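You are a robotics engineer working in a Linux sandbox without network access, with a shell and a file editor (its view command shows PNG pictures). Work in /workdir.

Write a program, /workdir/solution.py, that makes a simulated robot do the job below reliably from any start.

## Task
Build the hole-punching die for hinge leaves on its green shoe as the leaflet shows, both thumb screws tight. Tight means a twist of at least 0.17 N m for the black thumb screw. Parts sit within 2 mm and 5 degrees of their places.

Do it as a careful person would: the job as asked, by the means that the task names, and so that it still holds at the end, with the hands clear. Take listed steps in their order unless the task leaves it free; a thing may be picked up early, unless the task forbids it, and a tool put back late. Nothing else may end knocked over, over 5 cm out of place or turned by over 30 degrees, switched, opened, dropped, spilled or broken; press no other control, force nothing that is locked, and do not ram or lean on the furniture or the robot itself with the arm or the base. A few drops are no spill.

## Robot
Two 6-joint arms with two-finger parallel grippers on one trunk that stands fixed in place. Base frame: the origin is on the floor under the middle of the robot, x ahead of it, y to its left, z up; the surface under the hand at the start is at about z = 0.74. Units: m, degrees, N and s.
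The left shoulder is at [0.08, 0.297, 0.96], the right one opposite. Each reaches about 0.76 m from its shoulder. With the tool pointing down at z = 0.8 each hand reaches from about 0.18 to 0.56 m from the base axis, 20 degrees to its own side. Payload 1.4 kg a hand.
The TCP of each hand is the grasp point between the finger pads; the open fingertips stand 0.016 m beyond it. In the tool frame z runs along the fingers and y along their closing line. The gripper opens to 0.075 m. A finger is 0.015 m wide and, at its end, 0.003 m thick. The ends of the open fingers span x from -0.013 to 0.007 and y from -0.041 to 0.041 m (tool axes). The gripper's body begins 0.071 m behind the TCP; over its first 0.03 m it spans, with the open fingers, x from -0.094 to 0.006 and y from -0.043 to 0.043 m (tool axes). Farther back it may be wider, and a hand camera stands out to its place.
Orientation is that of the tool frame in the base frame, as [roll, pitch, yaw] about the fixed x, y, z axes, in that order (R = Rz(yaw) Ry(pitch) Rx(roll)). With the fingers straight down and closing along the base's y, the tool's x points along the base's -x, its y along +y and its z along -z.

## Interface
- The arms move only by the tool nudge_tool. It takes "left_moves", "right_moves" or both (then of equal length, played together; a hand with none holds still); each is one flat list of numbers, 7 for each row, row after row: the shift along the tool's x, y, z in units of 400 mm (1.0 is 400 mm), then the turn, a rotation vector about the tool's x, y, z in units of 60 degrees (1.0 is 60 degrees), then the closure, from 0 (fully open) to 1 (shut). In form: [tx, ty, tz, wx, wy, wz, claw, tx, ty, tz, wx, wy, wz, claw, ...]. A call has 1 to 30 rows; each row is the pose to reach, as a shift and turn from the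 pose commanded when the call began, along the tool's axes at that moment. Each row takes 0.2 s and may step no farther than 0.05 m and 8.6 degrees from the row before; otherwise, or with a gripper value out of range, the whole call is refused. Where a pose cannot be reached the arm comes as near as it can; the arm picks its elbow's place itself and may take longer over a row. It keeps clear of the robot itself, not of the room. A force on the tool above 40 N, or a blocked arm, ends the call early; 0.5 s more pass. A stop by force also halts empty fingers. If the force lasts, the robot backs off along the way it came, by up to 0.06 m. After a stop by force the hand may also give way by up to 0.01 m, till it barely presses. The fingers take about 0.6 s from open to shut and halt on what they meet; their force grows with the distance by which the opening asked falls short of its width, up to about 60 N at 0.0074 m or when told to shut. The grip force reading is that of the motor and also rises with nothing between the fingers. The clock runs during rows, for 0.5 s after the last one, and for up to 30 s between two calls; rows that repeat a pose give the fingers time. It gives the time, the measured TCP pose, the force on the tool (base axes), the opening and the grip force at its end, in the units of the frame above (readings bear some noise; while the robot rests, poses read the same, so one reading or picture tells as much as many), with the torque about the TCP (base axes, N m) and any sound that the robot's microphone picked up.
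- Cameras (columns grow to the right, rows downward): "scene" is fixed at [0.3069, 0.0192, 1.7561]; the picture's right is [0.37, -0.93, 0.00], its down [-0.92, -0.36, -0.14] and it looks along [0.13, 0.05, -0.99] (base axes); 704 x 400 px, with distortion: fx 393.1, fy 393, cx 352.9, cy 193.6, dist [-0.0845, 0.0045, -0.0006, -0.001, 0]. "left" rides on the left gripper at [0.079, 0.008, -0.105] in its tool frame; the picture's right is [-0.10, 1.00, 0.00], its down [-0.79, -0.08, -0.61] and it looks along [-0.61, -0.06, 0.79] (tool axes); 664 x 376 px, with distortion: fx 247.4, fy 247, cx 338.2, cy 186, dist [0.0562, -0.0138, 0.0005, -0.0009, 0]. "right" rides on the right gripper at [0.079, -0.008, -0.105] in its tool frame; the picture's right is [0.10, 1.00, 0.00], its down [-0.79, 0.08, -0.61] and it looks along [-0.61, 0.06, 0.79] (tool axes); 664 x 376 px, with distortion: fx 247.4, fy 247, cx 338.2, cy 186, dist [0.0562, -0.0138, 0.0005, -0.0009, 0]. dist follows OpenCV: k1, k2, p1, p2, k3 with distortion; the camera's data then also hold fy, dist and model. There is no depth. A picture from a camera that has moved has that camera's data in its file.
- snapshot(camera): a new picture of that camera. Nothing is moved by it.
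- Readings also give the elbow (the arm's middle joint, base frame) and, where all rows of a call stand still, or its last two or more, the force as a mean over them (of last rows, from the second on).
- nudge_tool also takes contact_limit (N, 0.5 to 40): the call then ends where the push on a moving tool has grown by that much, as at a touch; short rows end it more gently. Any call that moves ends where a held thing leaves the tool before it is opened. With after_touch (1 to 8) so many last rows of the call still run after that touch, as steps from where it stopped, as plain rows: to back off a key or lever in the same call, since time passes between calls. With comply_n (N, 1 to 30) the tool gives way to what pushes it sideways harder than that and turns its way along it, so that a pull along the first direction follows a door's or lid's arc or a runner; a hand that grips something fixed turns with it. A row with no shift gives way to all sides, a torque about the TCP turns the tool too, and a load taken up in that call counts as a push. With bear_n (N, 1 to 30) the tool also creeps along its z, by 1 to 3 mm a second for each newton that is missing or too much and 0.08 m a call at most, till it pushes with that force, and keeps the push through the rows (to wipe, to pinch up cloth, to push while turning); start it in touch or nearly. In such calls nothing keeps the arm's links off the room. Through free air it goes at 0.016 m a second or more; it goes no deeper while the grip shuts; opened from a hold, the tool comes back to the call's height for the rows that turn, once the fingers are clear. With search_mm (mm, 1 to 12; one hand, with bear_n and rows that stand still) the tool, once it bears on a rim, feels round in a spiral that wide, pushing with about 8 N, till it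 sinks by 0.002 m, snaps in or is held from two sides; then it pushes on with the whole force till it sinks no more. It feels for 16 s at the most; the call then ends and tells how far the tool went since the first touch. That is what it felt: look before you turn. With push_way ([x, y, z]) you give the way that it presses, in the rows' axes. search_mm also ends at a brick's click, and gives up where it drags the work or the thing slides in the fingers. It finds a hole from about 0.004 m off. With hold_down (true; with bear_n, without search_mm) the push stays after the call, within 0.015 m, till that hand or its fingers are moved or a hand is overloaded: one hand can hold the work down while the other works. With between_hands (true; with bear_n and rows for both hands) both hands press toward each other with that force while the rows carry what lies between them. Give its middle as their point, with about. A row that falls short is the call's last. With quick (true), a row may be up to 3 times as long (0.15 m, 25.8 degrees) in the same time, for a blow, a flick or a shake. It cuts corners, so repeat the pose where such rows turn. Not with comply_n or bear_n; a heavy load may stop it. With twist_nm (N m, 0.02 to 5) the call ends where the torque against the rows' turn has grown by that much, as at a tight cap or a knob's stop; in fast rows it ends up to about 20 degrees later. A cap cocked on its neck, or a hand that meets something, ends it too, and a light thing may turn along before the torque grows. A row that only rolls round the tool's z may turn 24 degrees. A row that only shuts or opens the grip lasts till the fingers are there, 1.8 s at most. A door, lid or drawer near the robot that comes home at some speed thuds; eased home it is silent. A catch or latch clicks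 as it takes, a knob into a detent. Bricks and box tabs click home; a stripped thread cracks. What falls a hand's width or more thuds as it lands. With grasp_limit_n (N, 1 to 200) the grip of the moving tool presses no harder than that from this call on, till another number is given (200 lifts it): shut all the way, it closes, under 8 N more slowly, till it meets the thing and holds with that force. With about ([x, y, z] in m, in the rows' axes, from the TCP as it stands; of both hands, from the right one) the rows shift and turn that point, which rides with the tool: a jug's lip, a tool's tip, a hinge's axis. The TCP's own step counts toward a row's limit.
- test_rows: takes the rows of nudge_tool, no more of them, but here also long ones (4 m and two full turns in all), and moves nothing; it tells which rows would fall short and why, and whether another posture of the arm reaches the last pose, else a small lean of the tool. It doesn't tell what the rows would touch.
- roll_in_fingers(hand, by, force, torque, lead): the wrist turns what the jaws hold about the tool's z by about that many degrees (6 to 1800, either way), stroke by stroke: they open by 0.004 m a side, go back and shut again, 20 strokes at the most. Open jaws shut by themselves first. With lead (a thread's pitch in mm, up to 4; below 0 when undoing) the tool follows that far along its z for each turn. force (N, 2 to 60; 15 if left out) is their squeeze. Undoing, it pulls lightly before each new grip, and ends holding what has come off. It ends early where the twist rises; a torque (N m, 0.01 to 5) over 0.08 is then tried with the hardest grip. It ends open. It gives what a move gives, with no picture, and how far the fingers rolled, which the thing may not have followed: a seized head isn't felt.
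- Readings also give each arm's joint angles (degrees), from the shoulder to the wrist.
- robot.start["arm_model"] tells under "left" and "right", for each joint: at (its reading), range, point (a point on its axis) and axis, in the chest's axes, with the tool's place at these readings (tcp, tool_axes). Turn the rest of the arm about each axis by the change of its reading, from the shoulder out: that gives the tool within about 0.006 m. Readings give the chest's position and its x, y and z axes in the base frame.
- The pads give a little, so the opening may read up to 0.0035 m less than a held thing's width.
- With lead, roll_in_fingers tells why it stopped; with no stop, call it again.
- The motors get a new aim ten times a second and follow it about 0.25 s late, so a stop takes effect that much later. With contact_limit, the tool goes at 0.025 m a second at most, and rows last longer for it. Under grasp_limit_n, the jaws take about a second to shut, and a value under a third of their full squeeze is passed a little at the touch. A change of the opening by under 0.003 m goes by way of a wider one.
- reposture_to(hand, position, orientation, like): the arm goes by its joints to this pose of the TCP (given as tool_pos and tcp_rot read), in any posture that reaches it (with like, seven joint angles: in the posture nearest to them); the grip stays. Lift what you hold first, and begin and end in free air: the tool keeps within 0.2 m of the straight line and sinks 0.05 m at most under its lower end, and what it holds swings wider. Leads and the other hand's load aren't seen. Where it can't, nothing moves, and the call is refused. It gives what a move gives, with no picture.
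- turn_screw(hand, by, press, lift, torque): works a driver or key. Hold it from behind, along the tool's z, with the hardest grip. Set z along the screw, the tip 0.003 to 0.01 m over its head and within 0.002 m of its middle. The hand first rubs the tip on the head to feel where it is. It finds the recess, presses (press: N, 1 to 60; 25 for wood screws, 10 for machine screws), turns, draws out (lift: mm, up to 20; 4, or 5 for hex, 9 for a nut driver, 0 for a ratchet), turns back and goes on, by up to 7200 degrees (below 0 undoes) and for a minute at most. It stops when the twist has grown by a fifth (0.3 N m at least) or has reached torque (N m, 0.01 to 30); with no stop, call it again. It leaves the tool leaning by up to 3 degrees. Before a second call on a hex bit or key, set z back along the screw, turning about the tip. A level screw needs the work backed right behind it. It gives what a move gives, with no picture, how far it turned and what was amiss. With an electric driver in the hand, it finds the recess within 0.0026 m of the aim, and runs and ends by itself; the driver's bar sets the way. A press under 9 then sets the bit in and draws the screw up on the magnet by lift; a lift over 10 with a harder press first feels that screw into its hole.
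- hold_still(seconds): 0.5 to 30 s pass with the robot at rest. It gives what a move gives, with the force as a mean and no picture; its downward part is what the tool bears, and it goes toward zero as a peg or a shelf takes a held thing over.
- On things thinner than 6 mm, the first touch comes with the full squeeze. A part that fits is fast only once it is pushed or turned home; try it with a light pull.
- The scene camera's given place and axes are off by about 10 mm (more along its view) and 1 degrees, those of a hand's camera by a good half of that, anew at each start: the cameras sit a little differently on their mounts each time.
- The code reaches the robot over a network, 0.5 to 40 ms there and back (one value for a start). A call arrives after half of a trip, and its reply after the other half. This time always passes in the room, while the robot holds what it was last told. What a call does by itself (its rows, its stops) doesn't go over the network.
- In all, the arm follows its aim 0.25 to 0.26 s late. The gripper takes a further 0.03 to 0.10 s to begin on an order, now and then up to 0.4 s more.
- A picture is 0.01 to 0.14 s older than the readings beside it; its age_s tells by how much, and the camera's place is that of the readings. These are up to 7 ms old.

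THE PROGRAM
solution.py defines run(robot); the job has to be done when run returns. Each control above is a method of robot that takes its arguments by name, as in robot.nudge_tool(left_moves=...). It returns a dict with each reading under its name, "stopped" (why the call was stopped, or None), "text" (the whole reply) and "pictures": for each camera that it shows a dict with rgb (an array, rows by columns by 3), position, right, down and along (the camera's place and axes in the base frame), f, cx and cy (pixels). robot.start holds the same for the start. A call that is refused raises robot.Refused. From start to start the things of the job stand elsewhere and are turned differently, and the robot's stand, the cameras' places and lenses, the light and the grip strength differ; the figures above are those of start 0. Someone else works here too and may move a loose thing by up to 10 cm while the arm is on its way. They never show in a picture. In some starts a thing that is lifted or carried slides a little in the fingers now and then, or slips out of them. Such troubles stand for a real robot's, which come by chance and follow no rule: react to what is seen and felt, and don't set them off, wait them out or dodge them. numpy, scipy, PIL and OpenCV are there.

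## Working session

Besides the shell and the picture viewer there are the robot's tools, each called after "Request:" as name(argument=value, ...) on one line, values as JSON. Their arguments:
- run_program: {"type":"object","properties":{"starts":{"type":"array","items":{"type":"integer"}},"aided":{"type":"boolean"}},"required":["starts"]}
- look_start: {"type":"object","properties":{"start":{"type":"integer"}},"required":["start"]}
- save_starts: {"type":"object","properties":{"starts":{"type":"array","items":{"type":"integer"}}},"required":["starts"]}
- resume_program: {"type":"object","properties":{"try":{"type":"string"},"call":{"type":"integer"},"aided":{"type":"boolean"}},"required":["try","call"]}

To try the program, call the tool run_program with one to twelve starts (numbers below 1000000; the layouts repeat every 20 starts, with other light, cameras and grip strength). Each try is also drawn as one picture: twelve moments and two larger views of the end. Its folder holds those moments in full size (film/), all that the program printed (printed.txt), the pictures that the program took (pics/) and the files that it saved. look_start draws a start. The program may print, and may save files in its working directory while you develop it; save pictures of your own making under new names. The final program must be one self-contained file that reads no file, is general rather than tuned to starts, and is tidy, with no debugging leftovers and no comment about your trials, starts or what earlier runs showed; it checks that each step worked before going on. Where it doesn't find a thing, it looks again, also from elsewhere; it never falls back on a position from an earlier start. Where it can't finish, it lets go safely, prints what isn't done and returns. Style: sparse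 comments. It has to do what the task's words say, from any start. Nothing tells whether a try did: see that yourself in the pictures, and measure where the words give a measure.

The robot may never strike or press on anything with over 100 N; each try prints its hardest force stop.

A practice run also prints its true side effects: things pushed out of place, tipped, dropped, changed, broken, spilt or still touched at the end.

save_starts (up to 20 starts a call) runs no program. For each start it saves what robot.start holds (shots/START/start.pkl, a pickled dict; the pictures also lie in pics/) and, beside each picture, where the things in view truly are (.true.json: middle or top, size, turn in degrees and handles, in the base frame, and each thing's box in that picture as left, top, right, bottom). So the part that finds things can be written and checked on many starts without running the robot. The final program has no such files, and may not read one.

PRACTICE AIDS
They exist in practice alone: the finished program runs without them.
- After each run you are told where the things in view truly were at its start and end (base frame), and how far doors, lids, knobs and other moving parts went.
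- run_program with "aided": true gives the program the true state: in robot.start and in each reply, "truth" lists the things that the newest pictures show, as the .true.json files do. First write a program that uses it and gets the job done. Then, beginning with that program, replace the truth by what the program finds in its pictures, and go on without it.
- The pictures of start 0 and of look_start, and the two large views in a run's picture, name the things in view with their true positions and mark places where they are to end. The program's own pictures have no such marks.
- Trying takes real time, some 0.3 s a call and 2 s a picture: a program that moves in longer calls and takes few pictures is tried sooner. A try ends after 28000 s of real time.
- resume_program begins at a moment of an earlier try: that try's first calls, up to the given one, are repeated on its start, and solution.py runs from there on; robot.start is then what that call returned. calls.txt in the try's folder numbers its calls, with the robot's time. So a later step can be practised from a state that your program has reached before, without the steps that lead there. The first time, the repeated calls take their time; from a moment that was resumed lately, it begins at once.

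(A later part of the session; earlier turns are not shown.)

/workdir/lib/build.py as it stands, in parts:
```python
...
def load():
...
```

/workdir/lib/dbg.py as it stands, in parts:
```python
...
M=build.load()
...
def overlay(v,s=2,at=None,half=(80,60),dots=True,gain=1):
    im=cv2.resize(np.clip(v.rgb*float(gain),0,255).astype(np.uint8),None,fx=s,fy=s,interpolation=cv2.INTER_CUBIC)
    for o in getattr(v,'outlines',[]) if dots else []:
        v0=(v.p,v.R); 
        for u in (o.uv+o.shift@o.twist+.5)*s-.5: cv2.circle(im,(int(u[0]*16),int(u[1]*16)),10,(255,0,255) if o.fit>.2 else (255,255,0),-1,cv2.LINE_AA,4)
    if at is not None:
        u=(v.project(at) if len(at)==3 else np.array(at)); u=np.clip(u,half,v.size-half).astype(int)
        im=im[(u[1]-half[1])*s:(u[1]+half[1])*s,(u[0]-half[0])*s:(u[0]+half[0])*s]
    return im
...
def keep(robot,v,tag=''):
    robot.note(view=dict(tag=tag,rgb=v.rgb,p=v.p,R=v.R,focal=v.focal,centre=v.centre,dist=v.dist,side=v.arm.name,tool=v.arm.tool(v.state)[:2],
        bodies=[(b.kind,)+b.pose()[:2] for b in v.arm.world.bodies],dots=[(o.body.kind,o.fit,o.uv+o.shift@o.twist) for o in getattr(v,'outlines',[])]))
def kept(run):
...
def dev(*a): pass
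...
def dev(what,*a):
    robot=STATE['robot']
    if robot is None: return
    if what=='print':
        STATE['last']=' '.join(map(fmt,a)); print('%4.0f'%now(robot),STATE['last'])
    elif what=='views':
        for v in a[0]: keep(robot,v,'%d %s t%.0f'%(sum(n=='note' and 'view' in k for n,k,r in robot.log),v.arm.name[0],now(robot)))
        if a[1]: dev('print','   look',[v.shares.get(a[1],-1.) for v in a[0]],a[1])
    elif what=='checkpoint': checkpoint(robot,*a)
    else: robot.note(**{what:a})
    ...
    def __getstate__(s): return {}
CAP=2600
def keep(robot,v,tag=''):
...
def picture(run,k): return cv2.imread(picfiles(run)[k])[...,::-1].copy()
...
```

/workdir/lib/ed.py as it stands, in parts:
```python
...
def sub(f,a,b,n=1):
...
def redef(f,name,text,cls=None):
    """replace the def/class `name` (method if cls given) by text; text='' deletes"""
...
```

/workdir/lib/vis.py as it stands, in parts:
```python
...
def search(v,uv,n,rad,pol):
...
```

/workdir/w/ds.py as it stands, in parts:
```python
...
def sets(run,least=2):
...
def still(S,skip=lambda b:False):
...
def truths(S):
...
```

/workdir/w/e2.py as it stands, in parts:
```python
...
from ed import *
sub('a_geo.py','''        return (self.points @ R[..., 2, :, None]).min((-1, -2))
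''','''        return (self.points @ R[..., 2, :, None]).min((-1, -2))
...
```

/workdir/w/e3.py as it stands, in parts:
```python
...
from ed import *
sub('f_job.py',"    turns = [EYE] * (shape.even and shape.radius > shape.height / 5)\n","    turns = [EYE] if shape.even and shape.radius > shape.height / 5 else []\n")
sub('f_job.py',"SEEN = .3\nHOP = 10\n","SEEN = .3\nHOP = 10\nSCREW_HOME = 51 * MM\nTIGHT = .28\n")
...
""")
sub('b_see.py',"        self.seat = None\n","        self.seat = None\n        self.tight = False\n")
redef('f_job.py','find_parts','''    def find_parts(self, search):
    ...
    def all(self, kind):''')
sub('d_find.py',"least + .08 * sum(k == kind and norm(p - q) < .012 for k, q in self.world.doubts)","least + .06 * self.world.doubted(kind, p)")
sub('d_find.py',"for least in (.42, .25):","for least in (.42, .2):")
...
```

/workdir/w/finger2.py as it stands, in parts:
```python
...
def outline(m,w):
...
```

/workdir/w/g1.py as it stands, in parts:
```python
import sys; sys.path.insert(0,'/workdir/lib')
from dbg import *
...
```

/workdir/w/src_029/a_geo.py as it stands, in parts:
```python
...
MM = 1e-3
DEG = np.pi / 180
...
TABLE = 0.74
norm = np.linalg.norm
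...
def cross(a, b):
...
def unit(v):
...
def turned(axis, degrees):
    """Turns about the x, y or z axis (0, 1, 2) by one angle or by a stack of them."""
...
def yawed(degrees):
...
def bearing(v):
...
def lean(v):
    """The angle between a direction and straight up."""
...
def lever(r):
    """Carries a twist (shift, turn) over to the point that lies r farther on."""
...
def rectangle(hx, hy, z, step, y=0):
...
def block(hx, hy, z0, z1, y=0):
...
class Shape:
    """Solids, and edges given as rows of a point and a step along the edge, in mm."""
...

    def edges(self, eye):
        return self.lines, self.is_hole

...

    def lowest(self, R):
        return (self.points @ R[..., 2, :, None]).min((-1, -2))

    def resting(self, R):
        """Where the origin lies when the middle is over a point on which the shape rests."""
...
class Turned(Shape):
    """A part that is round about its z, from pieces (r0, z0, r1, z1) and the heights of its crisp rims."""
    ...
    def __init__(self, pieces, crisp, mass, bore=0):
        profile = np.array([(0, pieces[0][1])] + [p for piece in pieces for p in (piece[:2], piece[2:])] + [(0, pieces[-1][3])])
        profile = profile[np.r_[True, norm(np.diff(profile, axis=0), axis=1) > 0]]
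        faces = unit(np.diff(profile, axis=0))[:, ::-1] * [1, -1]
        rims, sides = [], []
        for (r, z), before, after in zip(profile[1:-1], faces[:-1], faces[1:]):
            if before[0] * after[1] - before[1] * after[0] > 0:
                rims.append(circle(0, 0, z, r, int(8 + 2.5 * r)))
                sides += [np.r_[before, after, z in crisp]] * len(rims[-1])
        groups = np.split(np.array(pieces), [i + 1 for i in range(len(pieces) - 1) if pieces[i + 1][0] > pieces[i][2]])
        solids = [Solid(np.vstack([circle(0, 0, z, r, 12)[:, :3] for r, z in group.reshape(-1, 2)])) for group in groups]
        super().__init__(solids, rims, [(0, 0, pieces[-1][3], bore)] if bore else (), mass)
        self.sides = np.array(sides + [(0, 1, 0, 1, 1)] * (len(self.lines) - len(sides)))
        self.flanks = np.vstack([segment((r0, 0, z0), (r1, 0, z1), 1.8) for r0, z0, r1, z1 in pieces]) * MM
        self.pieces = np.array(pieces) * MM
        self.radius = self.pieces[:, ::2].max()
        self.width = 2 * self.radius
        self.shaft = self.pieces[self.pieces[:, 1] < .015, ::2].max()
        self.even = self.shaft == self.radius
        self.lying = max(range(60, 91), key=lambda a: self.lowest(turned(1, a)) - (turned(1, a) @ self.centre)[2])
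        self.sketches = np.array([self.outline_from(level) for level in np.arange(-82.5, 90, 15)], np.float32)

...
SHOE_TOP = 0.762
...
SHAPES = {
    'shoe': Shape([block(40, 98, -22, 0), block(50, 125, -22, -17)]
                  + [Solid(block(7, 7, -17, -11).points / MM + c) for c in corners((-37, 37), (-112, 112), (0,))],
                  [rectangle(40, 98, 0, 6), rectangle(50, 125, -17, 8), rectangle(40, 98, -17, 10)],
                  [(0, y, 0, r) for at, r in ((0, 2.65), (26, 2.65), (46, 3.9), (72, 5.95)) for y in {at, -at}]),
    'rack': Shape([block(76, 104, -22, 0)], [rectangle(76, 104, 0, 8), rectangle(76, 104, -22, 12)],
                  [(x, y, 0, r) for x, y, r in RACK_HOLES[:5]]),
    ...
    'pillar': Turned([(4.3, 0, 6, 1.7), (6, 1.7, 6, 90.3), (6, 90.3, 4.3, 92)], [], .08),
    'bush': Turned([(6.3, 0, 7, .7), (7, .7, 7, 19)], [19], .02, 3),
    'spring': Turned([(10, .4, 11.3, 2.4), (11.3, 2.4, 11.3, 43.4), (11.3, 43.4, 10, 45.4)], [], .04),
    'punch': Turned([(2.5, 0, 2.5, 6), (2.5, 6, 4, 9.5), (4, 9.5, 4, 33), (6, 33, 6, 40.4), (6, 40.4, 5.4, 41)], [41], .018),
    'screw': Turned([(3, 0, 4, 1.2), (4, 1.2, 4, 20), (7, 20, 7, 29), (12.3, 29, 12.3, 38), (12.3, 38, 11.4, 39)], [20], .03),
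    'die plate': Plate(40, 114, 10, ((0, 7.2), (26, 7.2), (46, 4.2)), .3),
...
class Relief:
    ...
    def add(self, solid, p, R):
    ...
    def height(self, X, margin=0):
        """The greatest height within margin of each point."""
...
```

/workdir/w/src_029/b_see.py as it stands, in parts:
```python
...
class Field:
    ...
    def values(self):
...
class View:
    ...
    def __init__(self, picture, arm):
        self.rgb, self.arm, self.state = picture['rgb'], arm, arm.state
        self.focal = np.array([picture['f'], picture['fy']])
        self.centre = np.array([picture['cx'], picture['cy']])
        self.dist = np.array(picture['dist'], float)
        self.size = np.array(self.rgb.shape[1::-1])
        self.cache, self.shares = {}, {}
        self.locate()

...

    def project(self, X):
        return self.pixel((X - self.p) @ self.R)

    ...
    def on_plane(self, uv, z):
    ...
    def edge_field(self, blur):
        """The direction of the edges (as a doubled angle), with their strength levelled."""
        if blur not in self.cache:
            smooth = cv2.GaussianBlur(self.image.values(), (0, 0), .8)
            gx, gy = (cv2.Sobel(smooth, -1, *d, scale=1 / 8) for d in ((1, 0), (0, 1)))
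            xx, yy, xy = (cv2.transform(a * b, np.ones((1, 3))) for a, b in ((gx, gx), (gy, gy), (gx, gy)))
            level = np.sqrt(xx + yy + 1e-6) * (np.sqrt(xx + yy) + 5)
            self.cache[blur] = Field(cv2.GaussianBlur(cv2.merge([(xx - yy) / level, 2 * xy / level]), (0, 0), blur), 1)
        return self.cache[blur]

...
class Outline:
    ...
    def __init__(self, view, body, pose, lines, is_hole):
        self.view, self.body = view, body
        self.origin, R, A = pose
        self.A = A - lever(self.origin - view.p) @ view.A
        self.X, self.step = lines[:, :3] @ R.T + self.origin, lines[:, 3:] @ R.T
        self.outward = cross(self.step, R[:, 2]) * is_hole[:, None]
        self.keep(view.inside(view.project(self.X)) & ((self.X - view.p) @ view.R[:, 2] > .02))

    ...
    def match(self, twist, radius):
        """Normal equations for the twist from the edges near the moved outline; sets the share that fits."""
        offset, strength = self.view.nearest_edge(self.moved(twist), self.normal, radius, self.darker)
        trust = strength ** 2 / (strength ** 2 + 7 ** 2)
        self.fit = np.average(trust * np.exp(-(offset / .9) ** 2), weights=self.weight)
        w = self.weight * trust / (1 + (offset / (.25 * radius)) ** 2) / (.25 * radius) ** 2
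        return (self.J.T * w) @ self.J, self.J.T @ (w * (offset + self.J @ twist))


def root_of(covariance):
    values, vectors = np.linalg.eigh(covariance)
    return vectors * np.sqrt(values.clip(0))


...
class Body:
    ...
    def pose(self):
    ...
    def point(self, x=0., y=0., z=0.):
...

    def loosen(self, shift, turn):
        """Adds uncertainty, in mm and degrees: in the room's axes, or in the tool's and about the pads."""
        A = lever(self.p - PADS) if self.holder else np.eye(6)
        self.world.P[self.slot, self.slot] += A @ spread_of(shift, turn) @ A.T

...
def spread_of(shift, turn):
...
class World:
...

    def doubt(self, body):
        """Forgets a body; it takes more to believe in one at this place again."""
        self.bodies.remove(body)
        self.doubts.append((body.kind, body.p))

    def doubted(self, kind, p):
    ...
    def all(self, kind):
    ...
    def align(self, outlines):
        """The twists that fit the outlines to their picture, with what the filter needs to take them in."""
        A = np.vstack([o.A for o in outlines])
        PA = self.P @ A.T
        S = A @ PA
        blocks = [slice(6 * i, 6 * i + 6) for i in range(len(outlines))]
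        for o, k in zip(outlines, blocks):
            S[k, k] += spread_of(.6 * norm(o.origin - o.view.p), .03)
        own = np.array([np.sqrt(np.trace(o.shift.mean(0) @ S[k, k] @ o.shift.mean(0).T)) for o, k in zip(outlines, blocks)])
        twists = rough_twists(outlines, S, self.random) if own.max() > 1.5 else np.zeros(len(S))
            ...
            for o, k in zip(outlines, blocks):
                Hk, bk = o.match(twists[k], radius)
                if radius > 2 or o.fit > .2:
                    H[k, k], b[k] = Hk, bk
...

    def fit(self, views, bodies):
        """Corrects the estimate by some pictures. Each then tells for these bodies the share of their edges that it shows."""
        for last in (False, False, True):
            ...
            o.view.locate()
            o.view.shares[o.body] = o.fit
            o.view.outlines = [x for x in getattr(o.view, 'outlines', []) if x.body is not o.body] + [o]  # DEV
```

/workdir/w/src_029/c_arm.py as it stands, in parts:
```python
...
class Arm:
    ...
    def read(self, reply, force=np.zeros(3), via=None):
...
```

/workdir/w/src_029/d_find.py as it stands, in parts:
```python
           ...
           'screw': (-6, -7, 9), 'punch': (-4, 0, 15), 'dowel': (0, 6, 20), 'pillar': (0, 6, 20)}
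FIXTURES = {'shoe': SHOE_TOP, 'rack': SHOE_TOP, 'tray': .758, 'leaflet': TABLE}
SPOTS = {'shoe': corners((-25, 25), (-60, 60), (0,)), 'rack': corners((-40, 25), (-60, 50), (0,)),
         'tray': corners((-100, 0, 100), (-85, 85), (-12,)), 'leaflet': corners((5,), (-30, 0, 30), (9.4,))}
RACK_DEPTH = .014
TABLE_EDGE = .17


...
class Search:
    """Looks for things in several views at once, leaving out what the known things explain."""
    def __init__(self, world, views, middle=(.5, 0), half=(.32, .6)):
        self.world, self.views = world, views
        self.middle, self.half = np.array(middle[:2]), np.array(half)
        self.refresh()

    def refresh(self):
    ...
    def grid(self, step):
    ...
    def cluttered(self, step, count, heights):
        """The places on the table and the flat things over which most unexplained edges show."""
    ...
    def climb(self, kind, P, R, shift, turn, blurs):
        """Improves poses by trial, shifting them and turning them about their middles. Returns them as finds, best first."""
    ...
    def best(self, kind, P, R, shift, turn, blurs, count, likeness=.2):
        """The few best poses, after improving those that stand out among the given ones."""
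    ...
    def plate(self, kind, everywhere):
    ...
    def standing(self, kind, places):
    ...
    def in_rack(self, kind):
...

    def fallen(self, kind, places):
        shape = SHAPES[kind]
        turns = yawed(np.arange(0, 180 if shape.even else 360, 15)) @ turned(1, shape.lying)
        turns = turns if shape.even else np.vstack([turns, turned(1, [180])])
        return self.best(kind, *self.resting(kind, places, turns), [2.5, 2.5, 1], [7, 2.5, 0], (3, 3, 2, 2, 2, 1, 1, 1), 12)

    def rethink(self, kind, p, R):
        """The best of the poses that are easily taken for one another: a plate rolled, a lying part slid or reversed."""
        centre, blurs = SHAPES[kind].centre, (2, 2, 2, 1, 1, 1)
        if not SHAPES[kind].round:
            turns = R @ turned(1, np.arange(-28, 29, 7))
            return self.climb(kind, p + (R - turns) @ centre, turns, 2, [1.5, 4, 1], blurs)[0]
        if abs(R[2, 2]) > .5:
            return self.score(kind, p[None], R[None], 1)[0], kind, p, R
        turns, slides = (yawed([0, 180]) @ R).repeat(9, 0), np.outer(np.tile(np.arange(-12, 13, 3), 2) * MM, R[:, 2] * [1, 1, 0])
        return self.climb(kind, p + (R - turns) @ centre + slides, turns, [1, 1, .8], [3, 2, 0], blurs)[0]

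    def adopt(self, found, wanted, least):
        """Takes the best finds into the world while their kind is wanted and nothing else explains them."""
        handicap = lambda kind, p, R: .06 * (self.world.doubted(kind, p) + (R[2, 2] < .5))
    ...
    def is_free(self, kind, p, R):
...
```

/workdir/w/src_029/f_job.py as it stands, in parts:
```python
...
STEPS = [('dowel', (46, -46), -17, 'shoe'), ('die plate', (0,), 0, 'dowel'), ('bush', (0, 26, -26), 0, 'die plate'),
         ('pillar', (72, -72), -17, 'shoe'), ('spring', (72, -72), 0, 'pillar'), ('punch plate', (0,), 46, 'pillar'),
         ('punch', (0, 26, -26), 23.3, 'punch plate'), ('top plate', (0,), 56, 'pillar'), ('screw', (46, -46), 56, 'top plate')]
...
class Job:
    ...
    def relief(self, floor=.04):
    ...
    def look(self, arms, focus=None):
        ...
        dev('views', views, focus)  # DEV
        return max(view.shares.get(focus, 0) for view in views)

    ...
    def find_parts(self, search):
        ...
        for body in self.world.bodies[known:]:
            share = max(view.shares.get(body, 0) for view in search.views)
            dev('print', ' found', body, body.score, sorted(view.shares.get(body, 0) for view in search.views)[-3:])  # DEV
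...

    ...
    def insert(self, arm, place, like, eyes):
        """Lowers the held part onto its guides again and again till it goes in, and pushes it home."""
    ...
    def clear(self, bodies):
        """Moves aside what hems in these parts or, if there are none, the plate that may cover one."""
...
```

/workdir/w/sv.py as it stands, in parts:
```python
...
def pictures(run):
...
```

```bash
cd /workdir; cat > w/x10.py <<'EOF'
import sys; sys.path.insert(0,'/workdir/w')
from ds import *
for run in ('029_start44','029_start46','029_start57','029_start58'):
  A=sets(run,1)
  for S in [A[0]]+([A[i] for i in range(len(A)) if len(A[i])>2][-3:] if run[-2:]=='44' else []):
    w,V=still(S); 
    for v in V: w.P[v.arm.slot,v.arm.slot]=spread_of(.3,.05)
    rack=w.all('rack')[0]; old=SHAPES['rack']
    rack.shape=Shape([block(76,104,-22,0)],[rectangle(76,104,0,8)],[(x, y, 0, r) for x, y, r in RACK_HOLES[:5]])
    rack.loosen([1,1,3],.1); z=rack.p[2]; w.fit(V,[rack]); w.fit(V,[rack])
    print(run,z.round(4),rack.p.round(4),w.all('shoe')[0].p.round(4),[round(v.shares.get(rack,0),2) for v in V], [b.p[2].round(4) for b in w.all('tray')])
    if len(V)<5: print(truths(S)[:3])
EOF
python w/x10.py
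```

```text
029_start44 0.7631 [0.551 0.186 0.763] [ 0.559 -0.096  0.762] [0, np.float64(0.89), np.float64(0.86), np.float64(0.84), np.float64(0.82), np.float64(0.81), np.float64(0.84), np.float64(0.9), np.float64(0.83), np.float64(0.93), 0, 0] [np.float64(0.7585)]
029_start44 0.7635 [0.551 0.186 0.763] [ 0.559 -0.096  0.762] [np.float64(0.77), np.float64(0.81), np.float64(0.77)] [np.float64(0.7588)]
[('pillar', array([ 0.562, -0.024,  0.791]), 0), ('dowel', array([ 0.56 , -0.05 ,  0.763]), 1), ('spring', array([0.381, 0.031, 0.763]), 0)]
029_start44 0.7635 [0.551 0.186 0.763] [ 0.559 -0.096  0.762] [np.float64(0.77), np.float64(0.81), np.float64(0.78)] [np.float64(0.7588)]
[('pillar', array([ 0.562, -0.024,  0.791]), 0), ('dowel', array([ 0.56 , -0.05 ,  0.763]), 1), ('spring', array([0.381, 0.031, 0.763]), 0)]
029_start44 0.7635 [0.551 0.185 0.763] [ 0.559 -0.096  0.762] [np.float64(0.77), np.float64(0.81), np.float64(0.77)] [np.float64(0.7588)]
[('pillar', array([ 0.562, -0.024,  0.791]), 0), ('dowel', array([ 0.56 , -0.05 ,  0.763]), 1), ('spring', array([0.381, 0.031, 0.763]), 0)]
029_start46 0.7631 [0.38  0.15  0.763] [ 0.397 -0.132  0.762] [0, np.float64(0.83), 0, np.float64(0.76), np.float64(0.91), np.float64(0.84), np.float64(0.89), np.float64(0.61), np.float64(0.75), np.float64(0.67), np.float64(0.62), np.float64(0.6)] [np.float64(0.7583)]
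029_start57 0.7628 [0.482 0.358 0.762] [0.503 0.076 0.762] [np.float64(0.84), np.float64(0.84), np.float64(0.8), 0, np.float64(0.89), np.float64(0.87), np.float64(0.83), 0, np.float64(0.81), 0, 0, 0] [np.float64(0.7585)]
029_start58 0.763 [0.379 0.264 0.763] [ 0.406 -0.017  0.762] [np.float64(0.84), np.float64(0.95), 0, np.float64(0.79), 0, np.float64(0.82), np.float64(0.93), np.float64(0.67), np.float64(0.76), np.float64(0.74), 0, np.float64(0.81)] [np.float64(0.7584)]
```

```bash
cd /workdir; cat > w/e1.py <<'EOF'
import sys; sys.path.insert(0,'/workdir/lib')
from ed import *
# geometry
sub('a_geo.py','''    def lowest(self, R):''','''    def quarters(self, points, steps, eye):
        """How much each edge point counts for each of four parts of the outline."""
        return np.array([(points[:, 0] * a > 0) & (points[:, 1] * b > 0) for a in (1, -1) for b in (1, -1)])

    def lowest(self, R):''')
sub('a_geo.py','''        self.lying = max(range(60, 91), key=lambda a: self.lowest(turned(1, a)) - (turned(1, a) @ self.centre)[2])
''','''        self.girth = np.r_[self.pieces.reshape(-1, 2), self.flanks[::4, [0, 2]]] - [0, self.height / 2]
''')
sub('a_geo.py','''    def edges(self, eye):
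        sight = eye - self.lines[:, :3]''','''    def quarters(self, points, steps, eye):
        """The two flanks, the top and the foot."""
        aside, level = cross(unit(eye * [1, 1, 0]), unit(points * [1, 1, 0]))[:, 2], points[:, 2] / self.height
        rim = (1 - 1.3 * aside ** 2).clip(0) * (abs(steps[:, 2]) < 1e-5)
        return np.array([aside.clip(0) ** 2, aside.clip(None, 0) ** 2, rim * (level > .9), rim * (level < .1)])

    def laid(self, relief, middles, headings):
        """The poses in which it lies on what is under it, with its middle over these points."""
        r, s = self.girth.T
        h = relief.height(middles[:, None] + s[:, None] * yawed(headings)[:, None, :, 0]) + r
        slopes = (h[:, None, s > 0] - h[:, s < 0, None]) / (s[s > 0] - s[s < 0, None])
        levels = (h[:, s < 0, None] - slopes * s[s < 0, None]).reshape(len(h), -1)
        slope = slopes.reshape(len(h), -1)[np.arange(len(h)), levels.argmax(1)]
        R = yawed(headings) @ turned(1, 90 - np.arctan(slope) / DEG)
        return np.c_[middles[:, :2], levels.max(1)] - R @ self.centre, R

    def edges(self, eye):
        sight = eye - self.lines[:, :3]''')
sub('a_geo.py',"'rack': Shape([block(76, 104, -22, 0)], [rectangle(76, 104, 0, 8), rectangle(76, 104, -22, 12)],","'rack': Shape([block(76, 104, -23, 0)], [rectangle(76, 104, 0, 8), rectangle(76, 104, -23, 12)],")
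sub('a_geo.py',"Turned([(6.3, 0, 7, .7), (7, .7, 7, 19)], [19], .02, 3)","Turned([(6.3, 0, 6.9, .7), (6.9, .7, 6.9, 19)], [19], .02, 3)")
sub('a_geo.py',"(12.3, 29, 12.3, 38), (12.3, 38, 11.4, 39)","(12.15, 29, 12.15, 38), (12.15, 38, 11.3, 39)")
# pictures
sub('b_see.py',"self.cache, self.shares = {}, {}","self.cache, self.outlines = {}, {}")
sub('b_see.py','''    def project(self, X):''','''    def share(self, body):
        """The share of a body's edges that was found in the picture."""
        return self.outlines[body].fit if body in self.outlines else 0

    def project(self, X):''')
sub('b_see.py',"level = np.sqrt(xx + yy + 1e-6) * (np.sqrt(xx + yy) + 5)","level = np.sqrt(xx + yy + 1e-6) * (np.sqrt(xx + yy) + 4)")
sub('b_see.py','''        self.origin, R, A = pose
        self.A = A - lever(self.origin - view.p) @ view.A
        self.X, self.step = lines[:, :3] @ R.T + self.origin, lines[:, 3:] @ R.T
        self.outward = cross(self.step, R[:, 2]) * is_hole[:, None]''','''        self.origin, self.R, A = pose
        self.A = A - lever(self.origin - view.p) @ view.A
        self.X, self.step = lines[:, :3] @ self.R.T + self.origin, lines[:, 3:] @ self.R.T
        self.outward = cross(self.step, self.R[:, 2]) * is_hole[:, None]''')
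sub('b_see.py','''        self.fit = np.average(trust * np.exp(-(offset / .9) ** 2), weights=self.weight)
''','''        self.support = strength ** 2 / (strength ** 2 + 4 ** 2) * np.exp(-(offset / .9) ** 2)
        self.fit = np.average(self.support, weights=self.weight)
''')
sub('b_see.py','''def root_of(covariance):''','''def certainty(outlines):
    """How well some views bear out a part. All its quarters must show, which a strip of shade or a long edge does not."""
    if not outlines:
        return 0
    total, weight = np.array([0, 0, 0, .135 * (outlines[0].R[2, 2] > .9)]), np.full(4, .3)
    for o in outlines:
        quarters = o.body.shape.quarters((o.X - o.origin) @ o.R, o.step @ o.R, (o.view.p - o.origin) @ o.R) * o.weight
        quarters /= quarters.sum(1, keepdims=True) + 3
        total += quarters @ o.support
        weight += quarters.sum(1)
    return 1 / np.mean(weight / (total + 1e-6))


def root_of(covariance):''')
sub('b_see.py',"if radius > 2 or o.fit > .2:","if radius > 2 or o.fit > .25:")
sub('b_see.py','''        """Corrects the estimate by some pictures. Each then tells for these bodies the share of their edges that it shows."""''','''        """Corrects the estimate by some pictures, each of which keeps the outlines that it shows."""''')
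sub('b_see.py','''            o.view.shares[o.body] = o.fit
            o.view.outlines = [x for x in getattr(o.view, 'outlines', []) if x.body is not o.body] + [o]  # DEV''','''            o.view.outlines[o.body] = o

    def trial(self, kind, p, R, views):
        """How well some views bear out a part near this pose. Nothing is taken in."""
        P, body = self.P, self.suppose(kind, p, R)
        outlines = [o for view in views for o in self.outlines(view, [body])]
        if outlines:
            self.align(outlines)
        self.P = P
        self.bodies.remove(body)
        return certainty(outlines)''')
sub('b_see.py','''    def doubt(self, body):''','''    def suppose(self, kind, p, R):
        """Adds a part as found by a search."""
        if not SHAPES[kind].round:
            return self.add(kind, p, R, 2, 1)
        return self.add(kind, p, R, *(([2, 2, .4], [.6, .6, 2]) if abs(R[2, 2]) < .7 else ([2, 2, 1], 2)))

    def doubt(self, body):''')
sub('b_see.py','''    def loosen(self, shift, turn):''','''    def certainty(self, views):
        return certainty([view.outlines[self] for view in views if self in view.outlines])

    def loosen(self, shift, turn):''')
# search
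sub('d_find.py',"FIXTURES = {'shoe': SHOE_TOP, 'rack': SHOE_TOP,","FIXTURES = {'shoe': SHOE_TOP, 'rack': .763,")
sub('d_find.py',"RACK_DEPTH = .014\nTABLE_EDGE = .17\n","RACK_DEPTH = .015\nTABLE_EDGE = .17\nSURE, LIKELY = .46, .3\n")
sub('d_find.py',"        self.middle, self.half = np.array(middle[:2]), np.array(half)\n","        self.middle, self.half = np.array(middle[:2]), np.array(half)\n        self.leads = []\n")
redef('d_find.py','fallen','''
    def fallen(self, kind, places):
        headings = np.arange(0, 180 if SHAPES[kind].even else 360, 15)
        P, R = SHAPES[kind].laid(self.relief, places.repeat(len(headings), 0), np.tile(headings, len(places)))
        level = abs(R[:, 2, 2]) < .5
        return self.best(kind, P[level], R[level], [2.5, 2.5, 0], [7, 0, 0], (3, 3, 2, 2, 2, 1, 1, 1), 12)

    def on_its_head(self, kind, places):
        return self.best(kind, *self.resting(kind, places, turned(1, [180])), [2.5, 2.5, 0], 0, (2, 2, 1, 1, 1), 6)
''','Search')
redef('d_find.py','rethink','''
    def rethink(self, kind, p, R):
        """The best of the poses that are easily taken for one another: a plate rolled, a lying part slid or reversed."""
        shape, blurs = SHAPES[kind], (2, 2, 2, 1, 1, 1)
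        if not shape.round:
            turns = R @ turned(1, np.arange(-28, 29, 7))
            return self.climb(kind, p + (R - turns) @ shape.centre, turns, 2, [1.5, 4, 1], blurs)[0][2:]
        if abs(R[2, 2]) > .7:
            return p, R
        middles = p + R @ shape.centre + np.outer(np.tile(np.arange(-12, 13, 3), 2) * MM, R[:, 2])
        poses = shape.laid(self.relief, middles, bearing(R[:, 2]) + np.repeat([0, 180], 9))
        return self.climb(kind, *poses, [1, 1, 0], [3, 0, 0], blurs[2:])[0][2:]
''','Search')
redef('d_find.py','adopt','''
    def adopt(self, found, wanted, least, sure):
        """Takes the surest finds into the world while their kind is wanted. Less sure ones are noted as leads."""
        tried = []
        for score, kind, p, R in found:
            if score > least and self.is_free(kind, p, R):
                p, R = self.rethink(kind, p, R)
                tried.append((self.world.trial(kind, p, R, self.views) - .04 * self.world.doubted(kind, p), kind, p, R))
        for value, kind, p, R in sorted(tried, key=lambda find: -find[0]):
            if value > LIKELY and kind in wanted and self.is_free(kind, p, R):
                dev('print', '  tried', kind, p + R @ SHAPES[kind].centre, lean(R[:, 2]), value)  # DEV
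                if value > sure:
                    self.world.suppose(kind, p, R)
                    wanted.remove(kind)
                    self.refresh()
                else:
                    self.leads.append((value, kind, p + R @ SHAPES[kind].centre))
''','Search')
redef('d_find.py','parts','''
    def parts(self, wanted, sure):
        """Finds what it can of the wanted kinds, and strikes those from the list."""
        for everywhere in (False, True):
            for kind in [k for k in wanted if not SHAPES[k].round and (everywhere or k != 'top plate')]:
                self.adopt(self.plate(kind, everywhere)[:3], wanted, .35, sure)
        self.adopt([f for k in sorted({'pillar', 'dowel'} & set(wanted)) for f in self.in_rack(k)], wanted, .05, sure - .05)
        for bar in (sure + .07, sure):
            kinds = sorted({k for k in wanted if SHAPES[k].round})
            places = self.cluttered(3 * MM, 9000, (.008, .018, .036))
            found = [f for k in kinds for f in self.standing(k, places)[:wanted.count(k) + 4]]
            if bar == sure:
                places = self.cluttered(5 * MM, 800, (.006,))
                found += [f for k in kinds for f in self.fallen(k, places)[:5]]
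                found += [f for k in kinds if not SHAPES[k].even for f in self.on_its_head(k, places)[:2]]
            self.adopt(found, wanted, .12, bar)
''','Search')
sub('f_job.py',"view.shares.get(focus, 0)","view.share(focus)")
sub('f_job.py',"view.shares.get(body, 0)","view.share(body)",0)
EOF
python w/e1.py; python - <<'EOF'
s=open('/workdir/lib/dbg.py').read()
s=s.replace("for o in getattr(v,'outlines',[])]","for o in v.outlines.values()]").replace("for o in getattr(v,'outlines',[]) if dots","for o in v.outlines.values() if dots").replace("[v.shares.get(a[1],-1.) for v in a[0]]","[v.share(a[1]) if a[1] in v.outlines else -1. for v in a[0]]").replace("CAP=2600","CAP=3300")
open('/workdir/lib/dbg.py','w').write(s)
EOF
grep -n "lying\b" src/*.py | grep -v "world.lying\|self.lying()"
cat > w/ds6.py <<'EOF'
# recall and false finds of Search.parts on still sets with all loose parts removed
import sys; sys.path.insert(0,'/workdir/w')
from ds import *
TR=[]
def mdev(what,*a):
    if what=='print' and a[0]=='  tried': TR.append(a[1:])
M.dev=mdev
def one(a):
    run,i=a; t0=time.time(); A=sets(run); S=A[i]; T=truths(S); TR.clear()
    sh=[b for b in S[-1]['bodies'] if b[0]=='shoe'][0][1]
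    seated=lambda m:(abs(m-sh)[:2]<[.012,.08]).all() and m[2]>.755
    w,V=still(S,lambda b:b.kind not in FIXTURES and not seated(b.point(*b.shape.centre)) and (b.shape.round or len(S)==12))
    w.all('rack')[0].p[2]=max(w.all('rack')[0].p[2],.763)
    wanted=[kind for kind, places, *_ in STEPS for _ in places[len(w.all(kind)):]]; n=len(w.bodies)
    if len(V)==12: s=Search(w,V)
    else: s=Search(w,V,np.mean([v.on_plane([[338,110]],TABLE)[0] for v in V],0),(.16,.17))
    s.parts(wanted,SURE); o='%s %3d n%d %3.0fs'%(run[-2:],i,len(V),time.time()-t0)
    T=[t for t in T if not seated(t[1]) and (abs(t[1][:2]-s.middle)<s.half).all() and (len(S)==12 or SHAPES[t[0]].round)]; low=[]
    for b in w.bodies[n:]:
        m=b.point(*b.shape.centre); t=[t for t in T if t[0]==b.kind and norm(t[1]-m)<.01]; val=[x[3] for x in TR if norm(x[1]-m)<1e-6][-1]
        if t: T=[x for x in T if x is not t[0]]; low.append(val); o+=' L%s%.2f'%(b.kind,val) if lean(b.R[:,2])>45 else ''
        elif not (b.kind=='screw' and lean(b.R[:,2])<8 and val>.5): o+=' +%s%s/%.0f/%.2f'%(b.kind,m.round(2),lean(b.R[:,2]),val)
    for t in T: o+=' -%s%s/%d/%s'%(t[0],t[1][:2].round(2),t[2],max([round(x[3],2) for x in TR if x[0]==t[0] and norm(x[1]-t[1])<.01],default='none'))
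    return o+' low%s leads%s'%(np.sort(low)[:2].round(2),np.sort([l[0] for l in s.leads if l[1] in wanted and not any(norm(l[2]-t[1])<.02 for t in T)])[::-1][:4].round(2))
if __name__=='__main__':
    import multiprocessing
    A=[(a.split(':')[0],int(a.split(':')[1])) for a in sys.argv[1:]] or [r[:2] for r in pickle.load(open('/workdir/w/ds1.pkl','rb')) if r[1]==0 or r[1]%3==1 or (r[0][-2:],r[1]) in(('44',45),('57',59),('57',53),('41',38),('57',2),('57',6))]
    with multiprocessing.Pool(2) as P:
        for o in P.imap(one,A): print(o,flush=True)
EOF
time python w/ds6.py
```

```text
src/b_see.py:308:    def lying(self, but=None):
src/d_find.py:119:        """Edges and colour together. A lying part does not count where its edges run on to both sides."""
src/d_find.py:219:        """The best of the poses that are easily taken for one another: a plate rolled, a lying part slid or reversed."""
src/f_job.py:92:            turns += list(yawed(np.arange(0, 180 if shape.even else 360, 45)) @ turned(1, shape.lying))
src/f_job.py:316:        for angle in (0, shape.lying, 180):
40   0 n12  25s -punch[0.36 0.26]/0/0.46 low[0.42 0.51] leads[0.38]
40   1 n4  10s low[0.5  0.52] leads[0.51 0.32]
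41   0 n12  38s +punch[0.53 0.04 0.78]/7/0.47 -pillar[0.53 0.43]/0/none -spring[0.6  0.44]/0/none -punch[0.53 0.23]/85/none -screw[0.7 0.4]/0/none low[0.47 0.48] leads[0.34]
41   1 n4  17s -punch[0.54 0.23]/85/0.44 low[0.48 0.5 ] leads[0.42 0.4  0.38 0.36]
41  37 n4   9s low[0.57] leads[0.36 0.3  0.3 ]
41  38 n4   9s low[0.57] leads[0.31]
43   0 n12  27s -screw[0.7  0.26]/0/none low[0.49 0.5 ] leads[0.36 0.33]
43   1 n4  10s low[0.53 0.53] leads[0.31]
44   0 n12  24s -bush[ 0.71 -0.15]/0/none -bush[ 0.65 -0.18]/0/0.38 low[0.51 0.52] leads[]
44   4 n3  12s -spring[ 0.33 -0.2 ]/0/none low[] leads[]
44   7 n3   9s low[0.54 0.59] leads[0.52 0.45 0.45 0.4 ]
44  10 n3   8s low[0.57 0.58] leads[0.45 0.44 0.35 0.34]
44  16 n3  13s low[0.64 0.66] leads[0.47 0.44 0.37 0.34]
44  43 n4  11s +punch[0.67 0.02 0.76]/4/0.72 Lpillar0.60 low[0.6  0.74] leads[0.46 0.44 0.33]
44  45 n3   7s Lpillar0.57 low[0.49 0.57] leads[0.34]
44  49 n3   6s Lpillar0.57 low[0.55 0.57] leads[0.31]
46   0 n12  14s +spring[ 0.53 -0.05  0.76]/5/0.67 -spring[0.24 0.17]/0/none low[0.51 0.52] leads[]
47   0 n12  16s low[0.52 0.54] leads[]
51   0 n12  16s low[0.58 0.58] leads[]
52   0 n12  15s low[0.53 0.58] leads[]
53   0 n12  19s low[0.49 0.51] leads[]
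53   1 n4  10s low[0.48 0.5 ] leads[0.5  0.32]
57   0 n12  29s -pillar[0.53 0.43]/0/0.4 -punch[0.63 0.25]/0/0.38 -punch[0.73 0.3 ]/0/none -punch[0.63 0.36]/0/0.44 low[0.51 0.51] leads[0.41 0.4  0.35 0.35]
57   1 n4   9s +punch[0.63 0.25 0.76]/5/0.54 low[0.48 0.49] leads[0.48]
57   2 n4  12s low[0.5  0.51] leads[]
57   6 n4  17s -punch[0.63 0.37]/0/0.46 low[0.47 0.61] leads[0.52 0.48 0.4  0.33]
57  53 n4   8s low[0.52 0.54] leads[]
57  59 n4   6s low[0.54 0.6 ] leads[]
57  79 n3   5s low[] leads[]
57  85 n3   5s low[] leads[]
57  91 n3   6s low[] leads[]
58   0 n12  26s Lpunch0.61 low[0.48 0.48] leads[]
59   0 n12  25s low[0.48 0.51] leads[0.3]
59 175 n4   6s low[0.64 0.74] leads[]
real	4m1.191s
user	7m52.247s
sys	0m2.312s
```

```bash
cd /workdir; cat > w/x11.py <<'EOF'
import sys; sys.path.insert(0,'/workdir/w')
from ds import *
A=sets('029_start41'); ims=[]
for i in (0,1):
    S=A[i]; w,V=still(S,lambda b:b.kind=='punch'); w.all('rack')[0].p[2]=.763
    for m,f in (((.535,.229),'fallen'),((.541,.036),'standing')):
        s=Search(w,V,m,(.03,.03)); pl=s.cluttered(5*MM if f=='fallen' else 3*MM,800,(.006,))
        for sc,k,p,R in getattr(s,f)('punch',pl)[:2]:
            p,R=s.rethink(k,p,R); print(i,f,round(sc,2),(p+R@SHAPES[k].centre).round(4),lean(R[:,2]).round(0),bearing(R[:,2]).round(0),round(w.trial(k,p,R,V),2))
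        sc,k,p,R=getattr(s,f)('punch',pl)[0]; p,R=s.rethink(k,p,R); b=w.suppose(k,p,R); w.fit(V,[b]); c=b.point(*b.shape.centre); print(c,b.certainty(V))
        vs=[v for v in V if b in v.outlines][:4]
        ims+=[overlay(v,4,c,(45,35),True,1.2) for v in vs]+[np.zeros((280,360,3),np.uint8)]*(4-len(vs))
        w.bodies.remove(b)
        for v in V: v.outlines={}
print([t for t in truths(A[0]) if t[0]=='punch'])
grid(ims,4)
EOF
python w/x11.py
```

```text
0 fallen 0.61 [0.534 0.228 0.745] 85.0 -28.0 0.39
0 fallen 0.61 [0.534 0.228 0.745] 85.0 -27.0 0.39
[0.535 0.229 0.745] 0.3981948434287755
0 standing 0.33 [0.542 0.037 0.766] 5.0 170.0 0.5
0 standing 0.22 [0.532 0.043 0.782] 6.0 135.0 0.32
[0.541 0.038 0.766] 0.5182580352518699
1 fallen 0.49 [0.535 0.227 0.745] 85.0 -28.0 0.44
1 fallen 0.45 [0.535 0.227 0.745] 85.0 -28.0 0.44
[0.535 0.228 0.745] 0.43910781294053136
1 standing 0.21 [0.542 0.035 0.766] 8.0 144.0 0.48
1 standing 0.2 [0.547 0.027 0.76 ] 8.0 142.0 0.5
[0.542 0.034 0.765] 0.48530734821525556
[('punch', array([0.321, 0.393, 0.76 ]), 0), ('punch', array([0.541, 0.037, 0.765]), 0), ('punch', array([0.535, 0.228, 0.745]), 85)]
```

View /workdir/w/a.png

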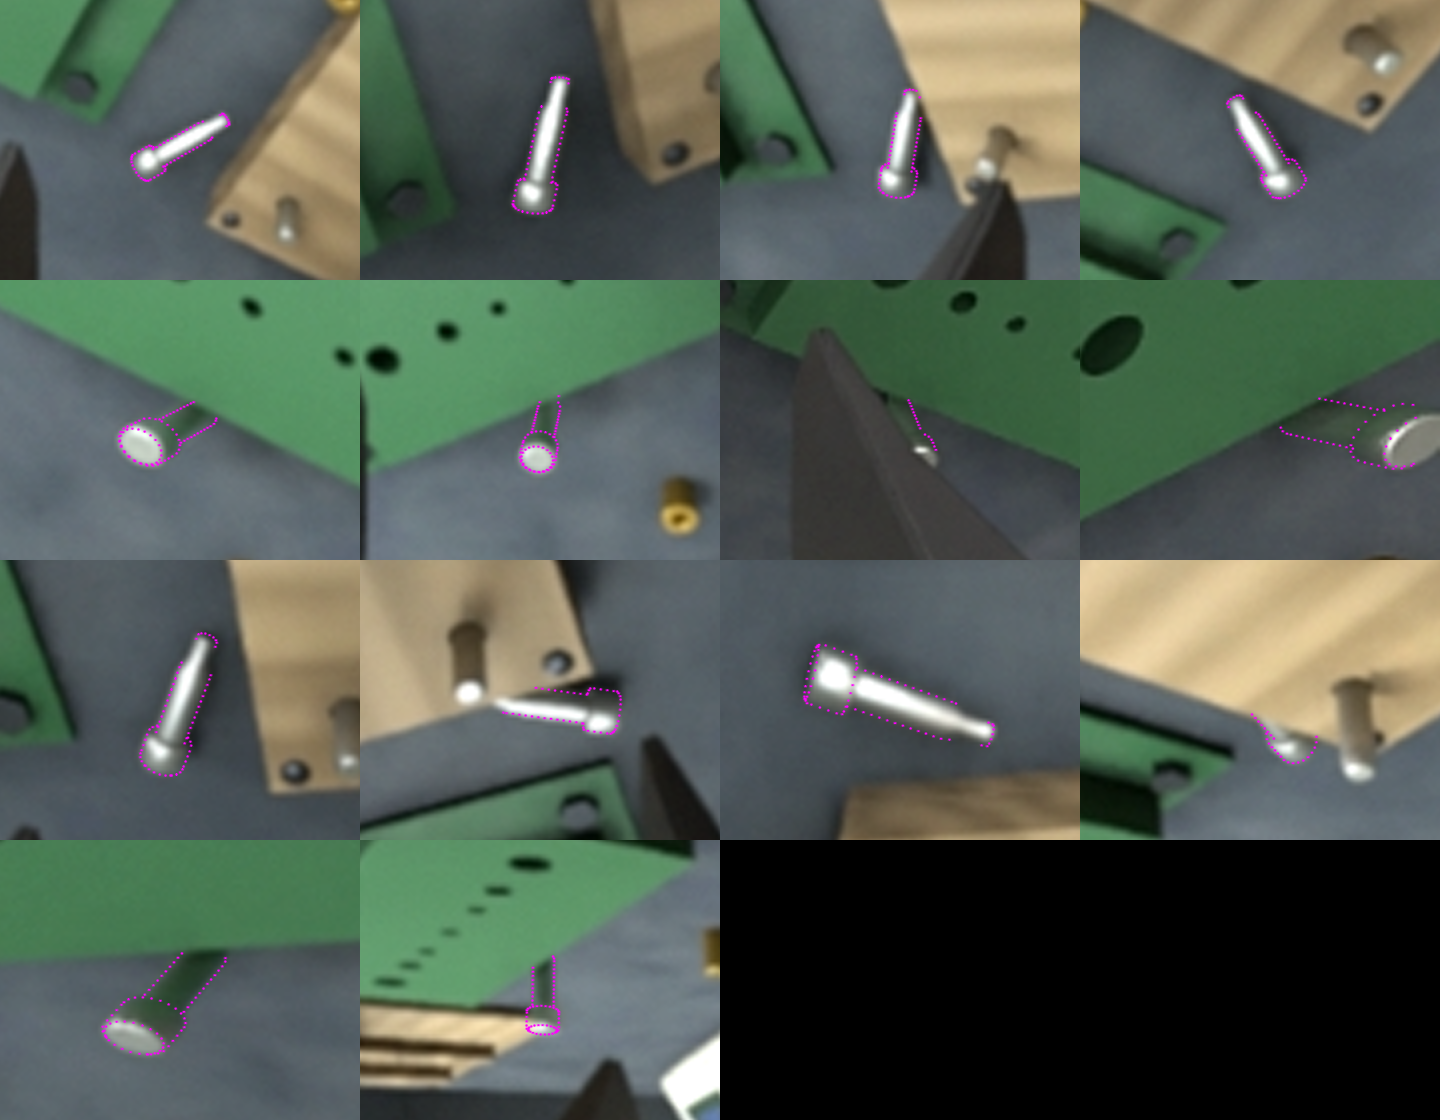

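```bash
cd /workdir; cat > w/x12.py <<'EOF'
import sys; sys.path.insert(0,'/workdir/w')
from ds import *
A=sets('029_start53'); ims=[]
T=[t for t in truths(A[0]) if t[0]=='punch' and t[2]>5]; print(T)
for i in (0,1):
    S=A[i]; w,V=still(S,lambda b:b.kind=='punch'); w.all('rack')[0].p[2]=.763; m=T[0][1]; print(w.all('rack')[0].p)
    s=Search(w,V,m,(.03,.03)); pl=s.cluttered(3*MM,800,(.006,))
    F=s.standing('punch',pl)
    for sc,k,p,R in F[:2]: print(i,round(sc,2),(p+R@SHAPES[k].centre).round(4),lean(R[:,2]).round(0),bearing(R[:,2]).round(0),round(w.trial(k,p,R,V),2))
    sc,k,p,R=F[0]; b=w.suppose(k,p,R); w.fit(V,[b]); c=b.point(*b.shape.centre); print(c,lean(b.R[:,2]),b.certainty(V))
    vs=[v for v in V if b in v.outlines][:4]
    ims+=[overlay(v,4,c,(45,35),True,1.2) for v in vs]+[np.zeros((280,360,3),np.uint8)]*(4-len(vs))
grid(ims,4)
EOF
python w/x12.py
```

```text
[('punch', array([0.475, 0.294, 0.76 ]), 16)]
[0.395 0.304 0.763]
0 0.47 [0.47  0.294 0.76 ] 4.0 111.0 0.55
0 0.15 [0.459 0.321 0.784] 8.0 10.0 0.2
[0.47  0.294 0.76 ] 5.377933723714988 0.5478269663846077
[0.395 0.303 0.763]
1 0.4 [0.471 0.295 0.761] 1.0 -170.0 0.5
1 0.15 [0.45  0.298 0.784] 11.0 167.0 0.18
[0.471 0.295 0.76 ] 1.6626888572321126 0.5016722169106671
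```

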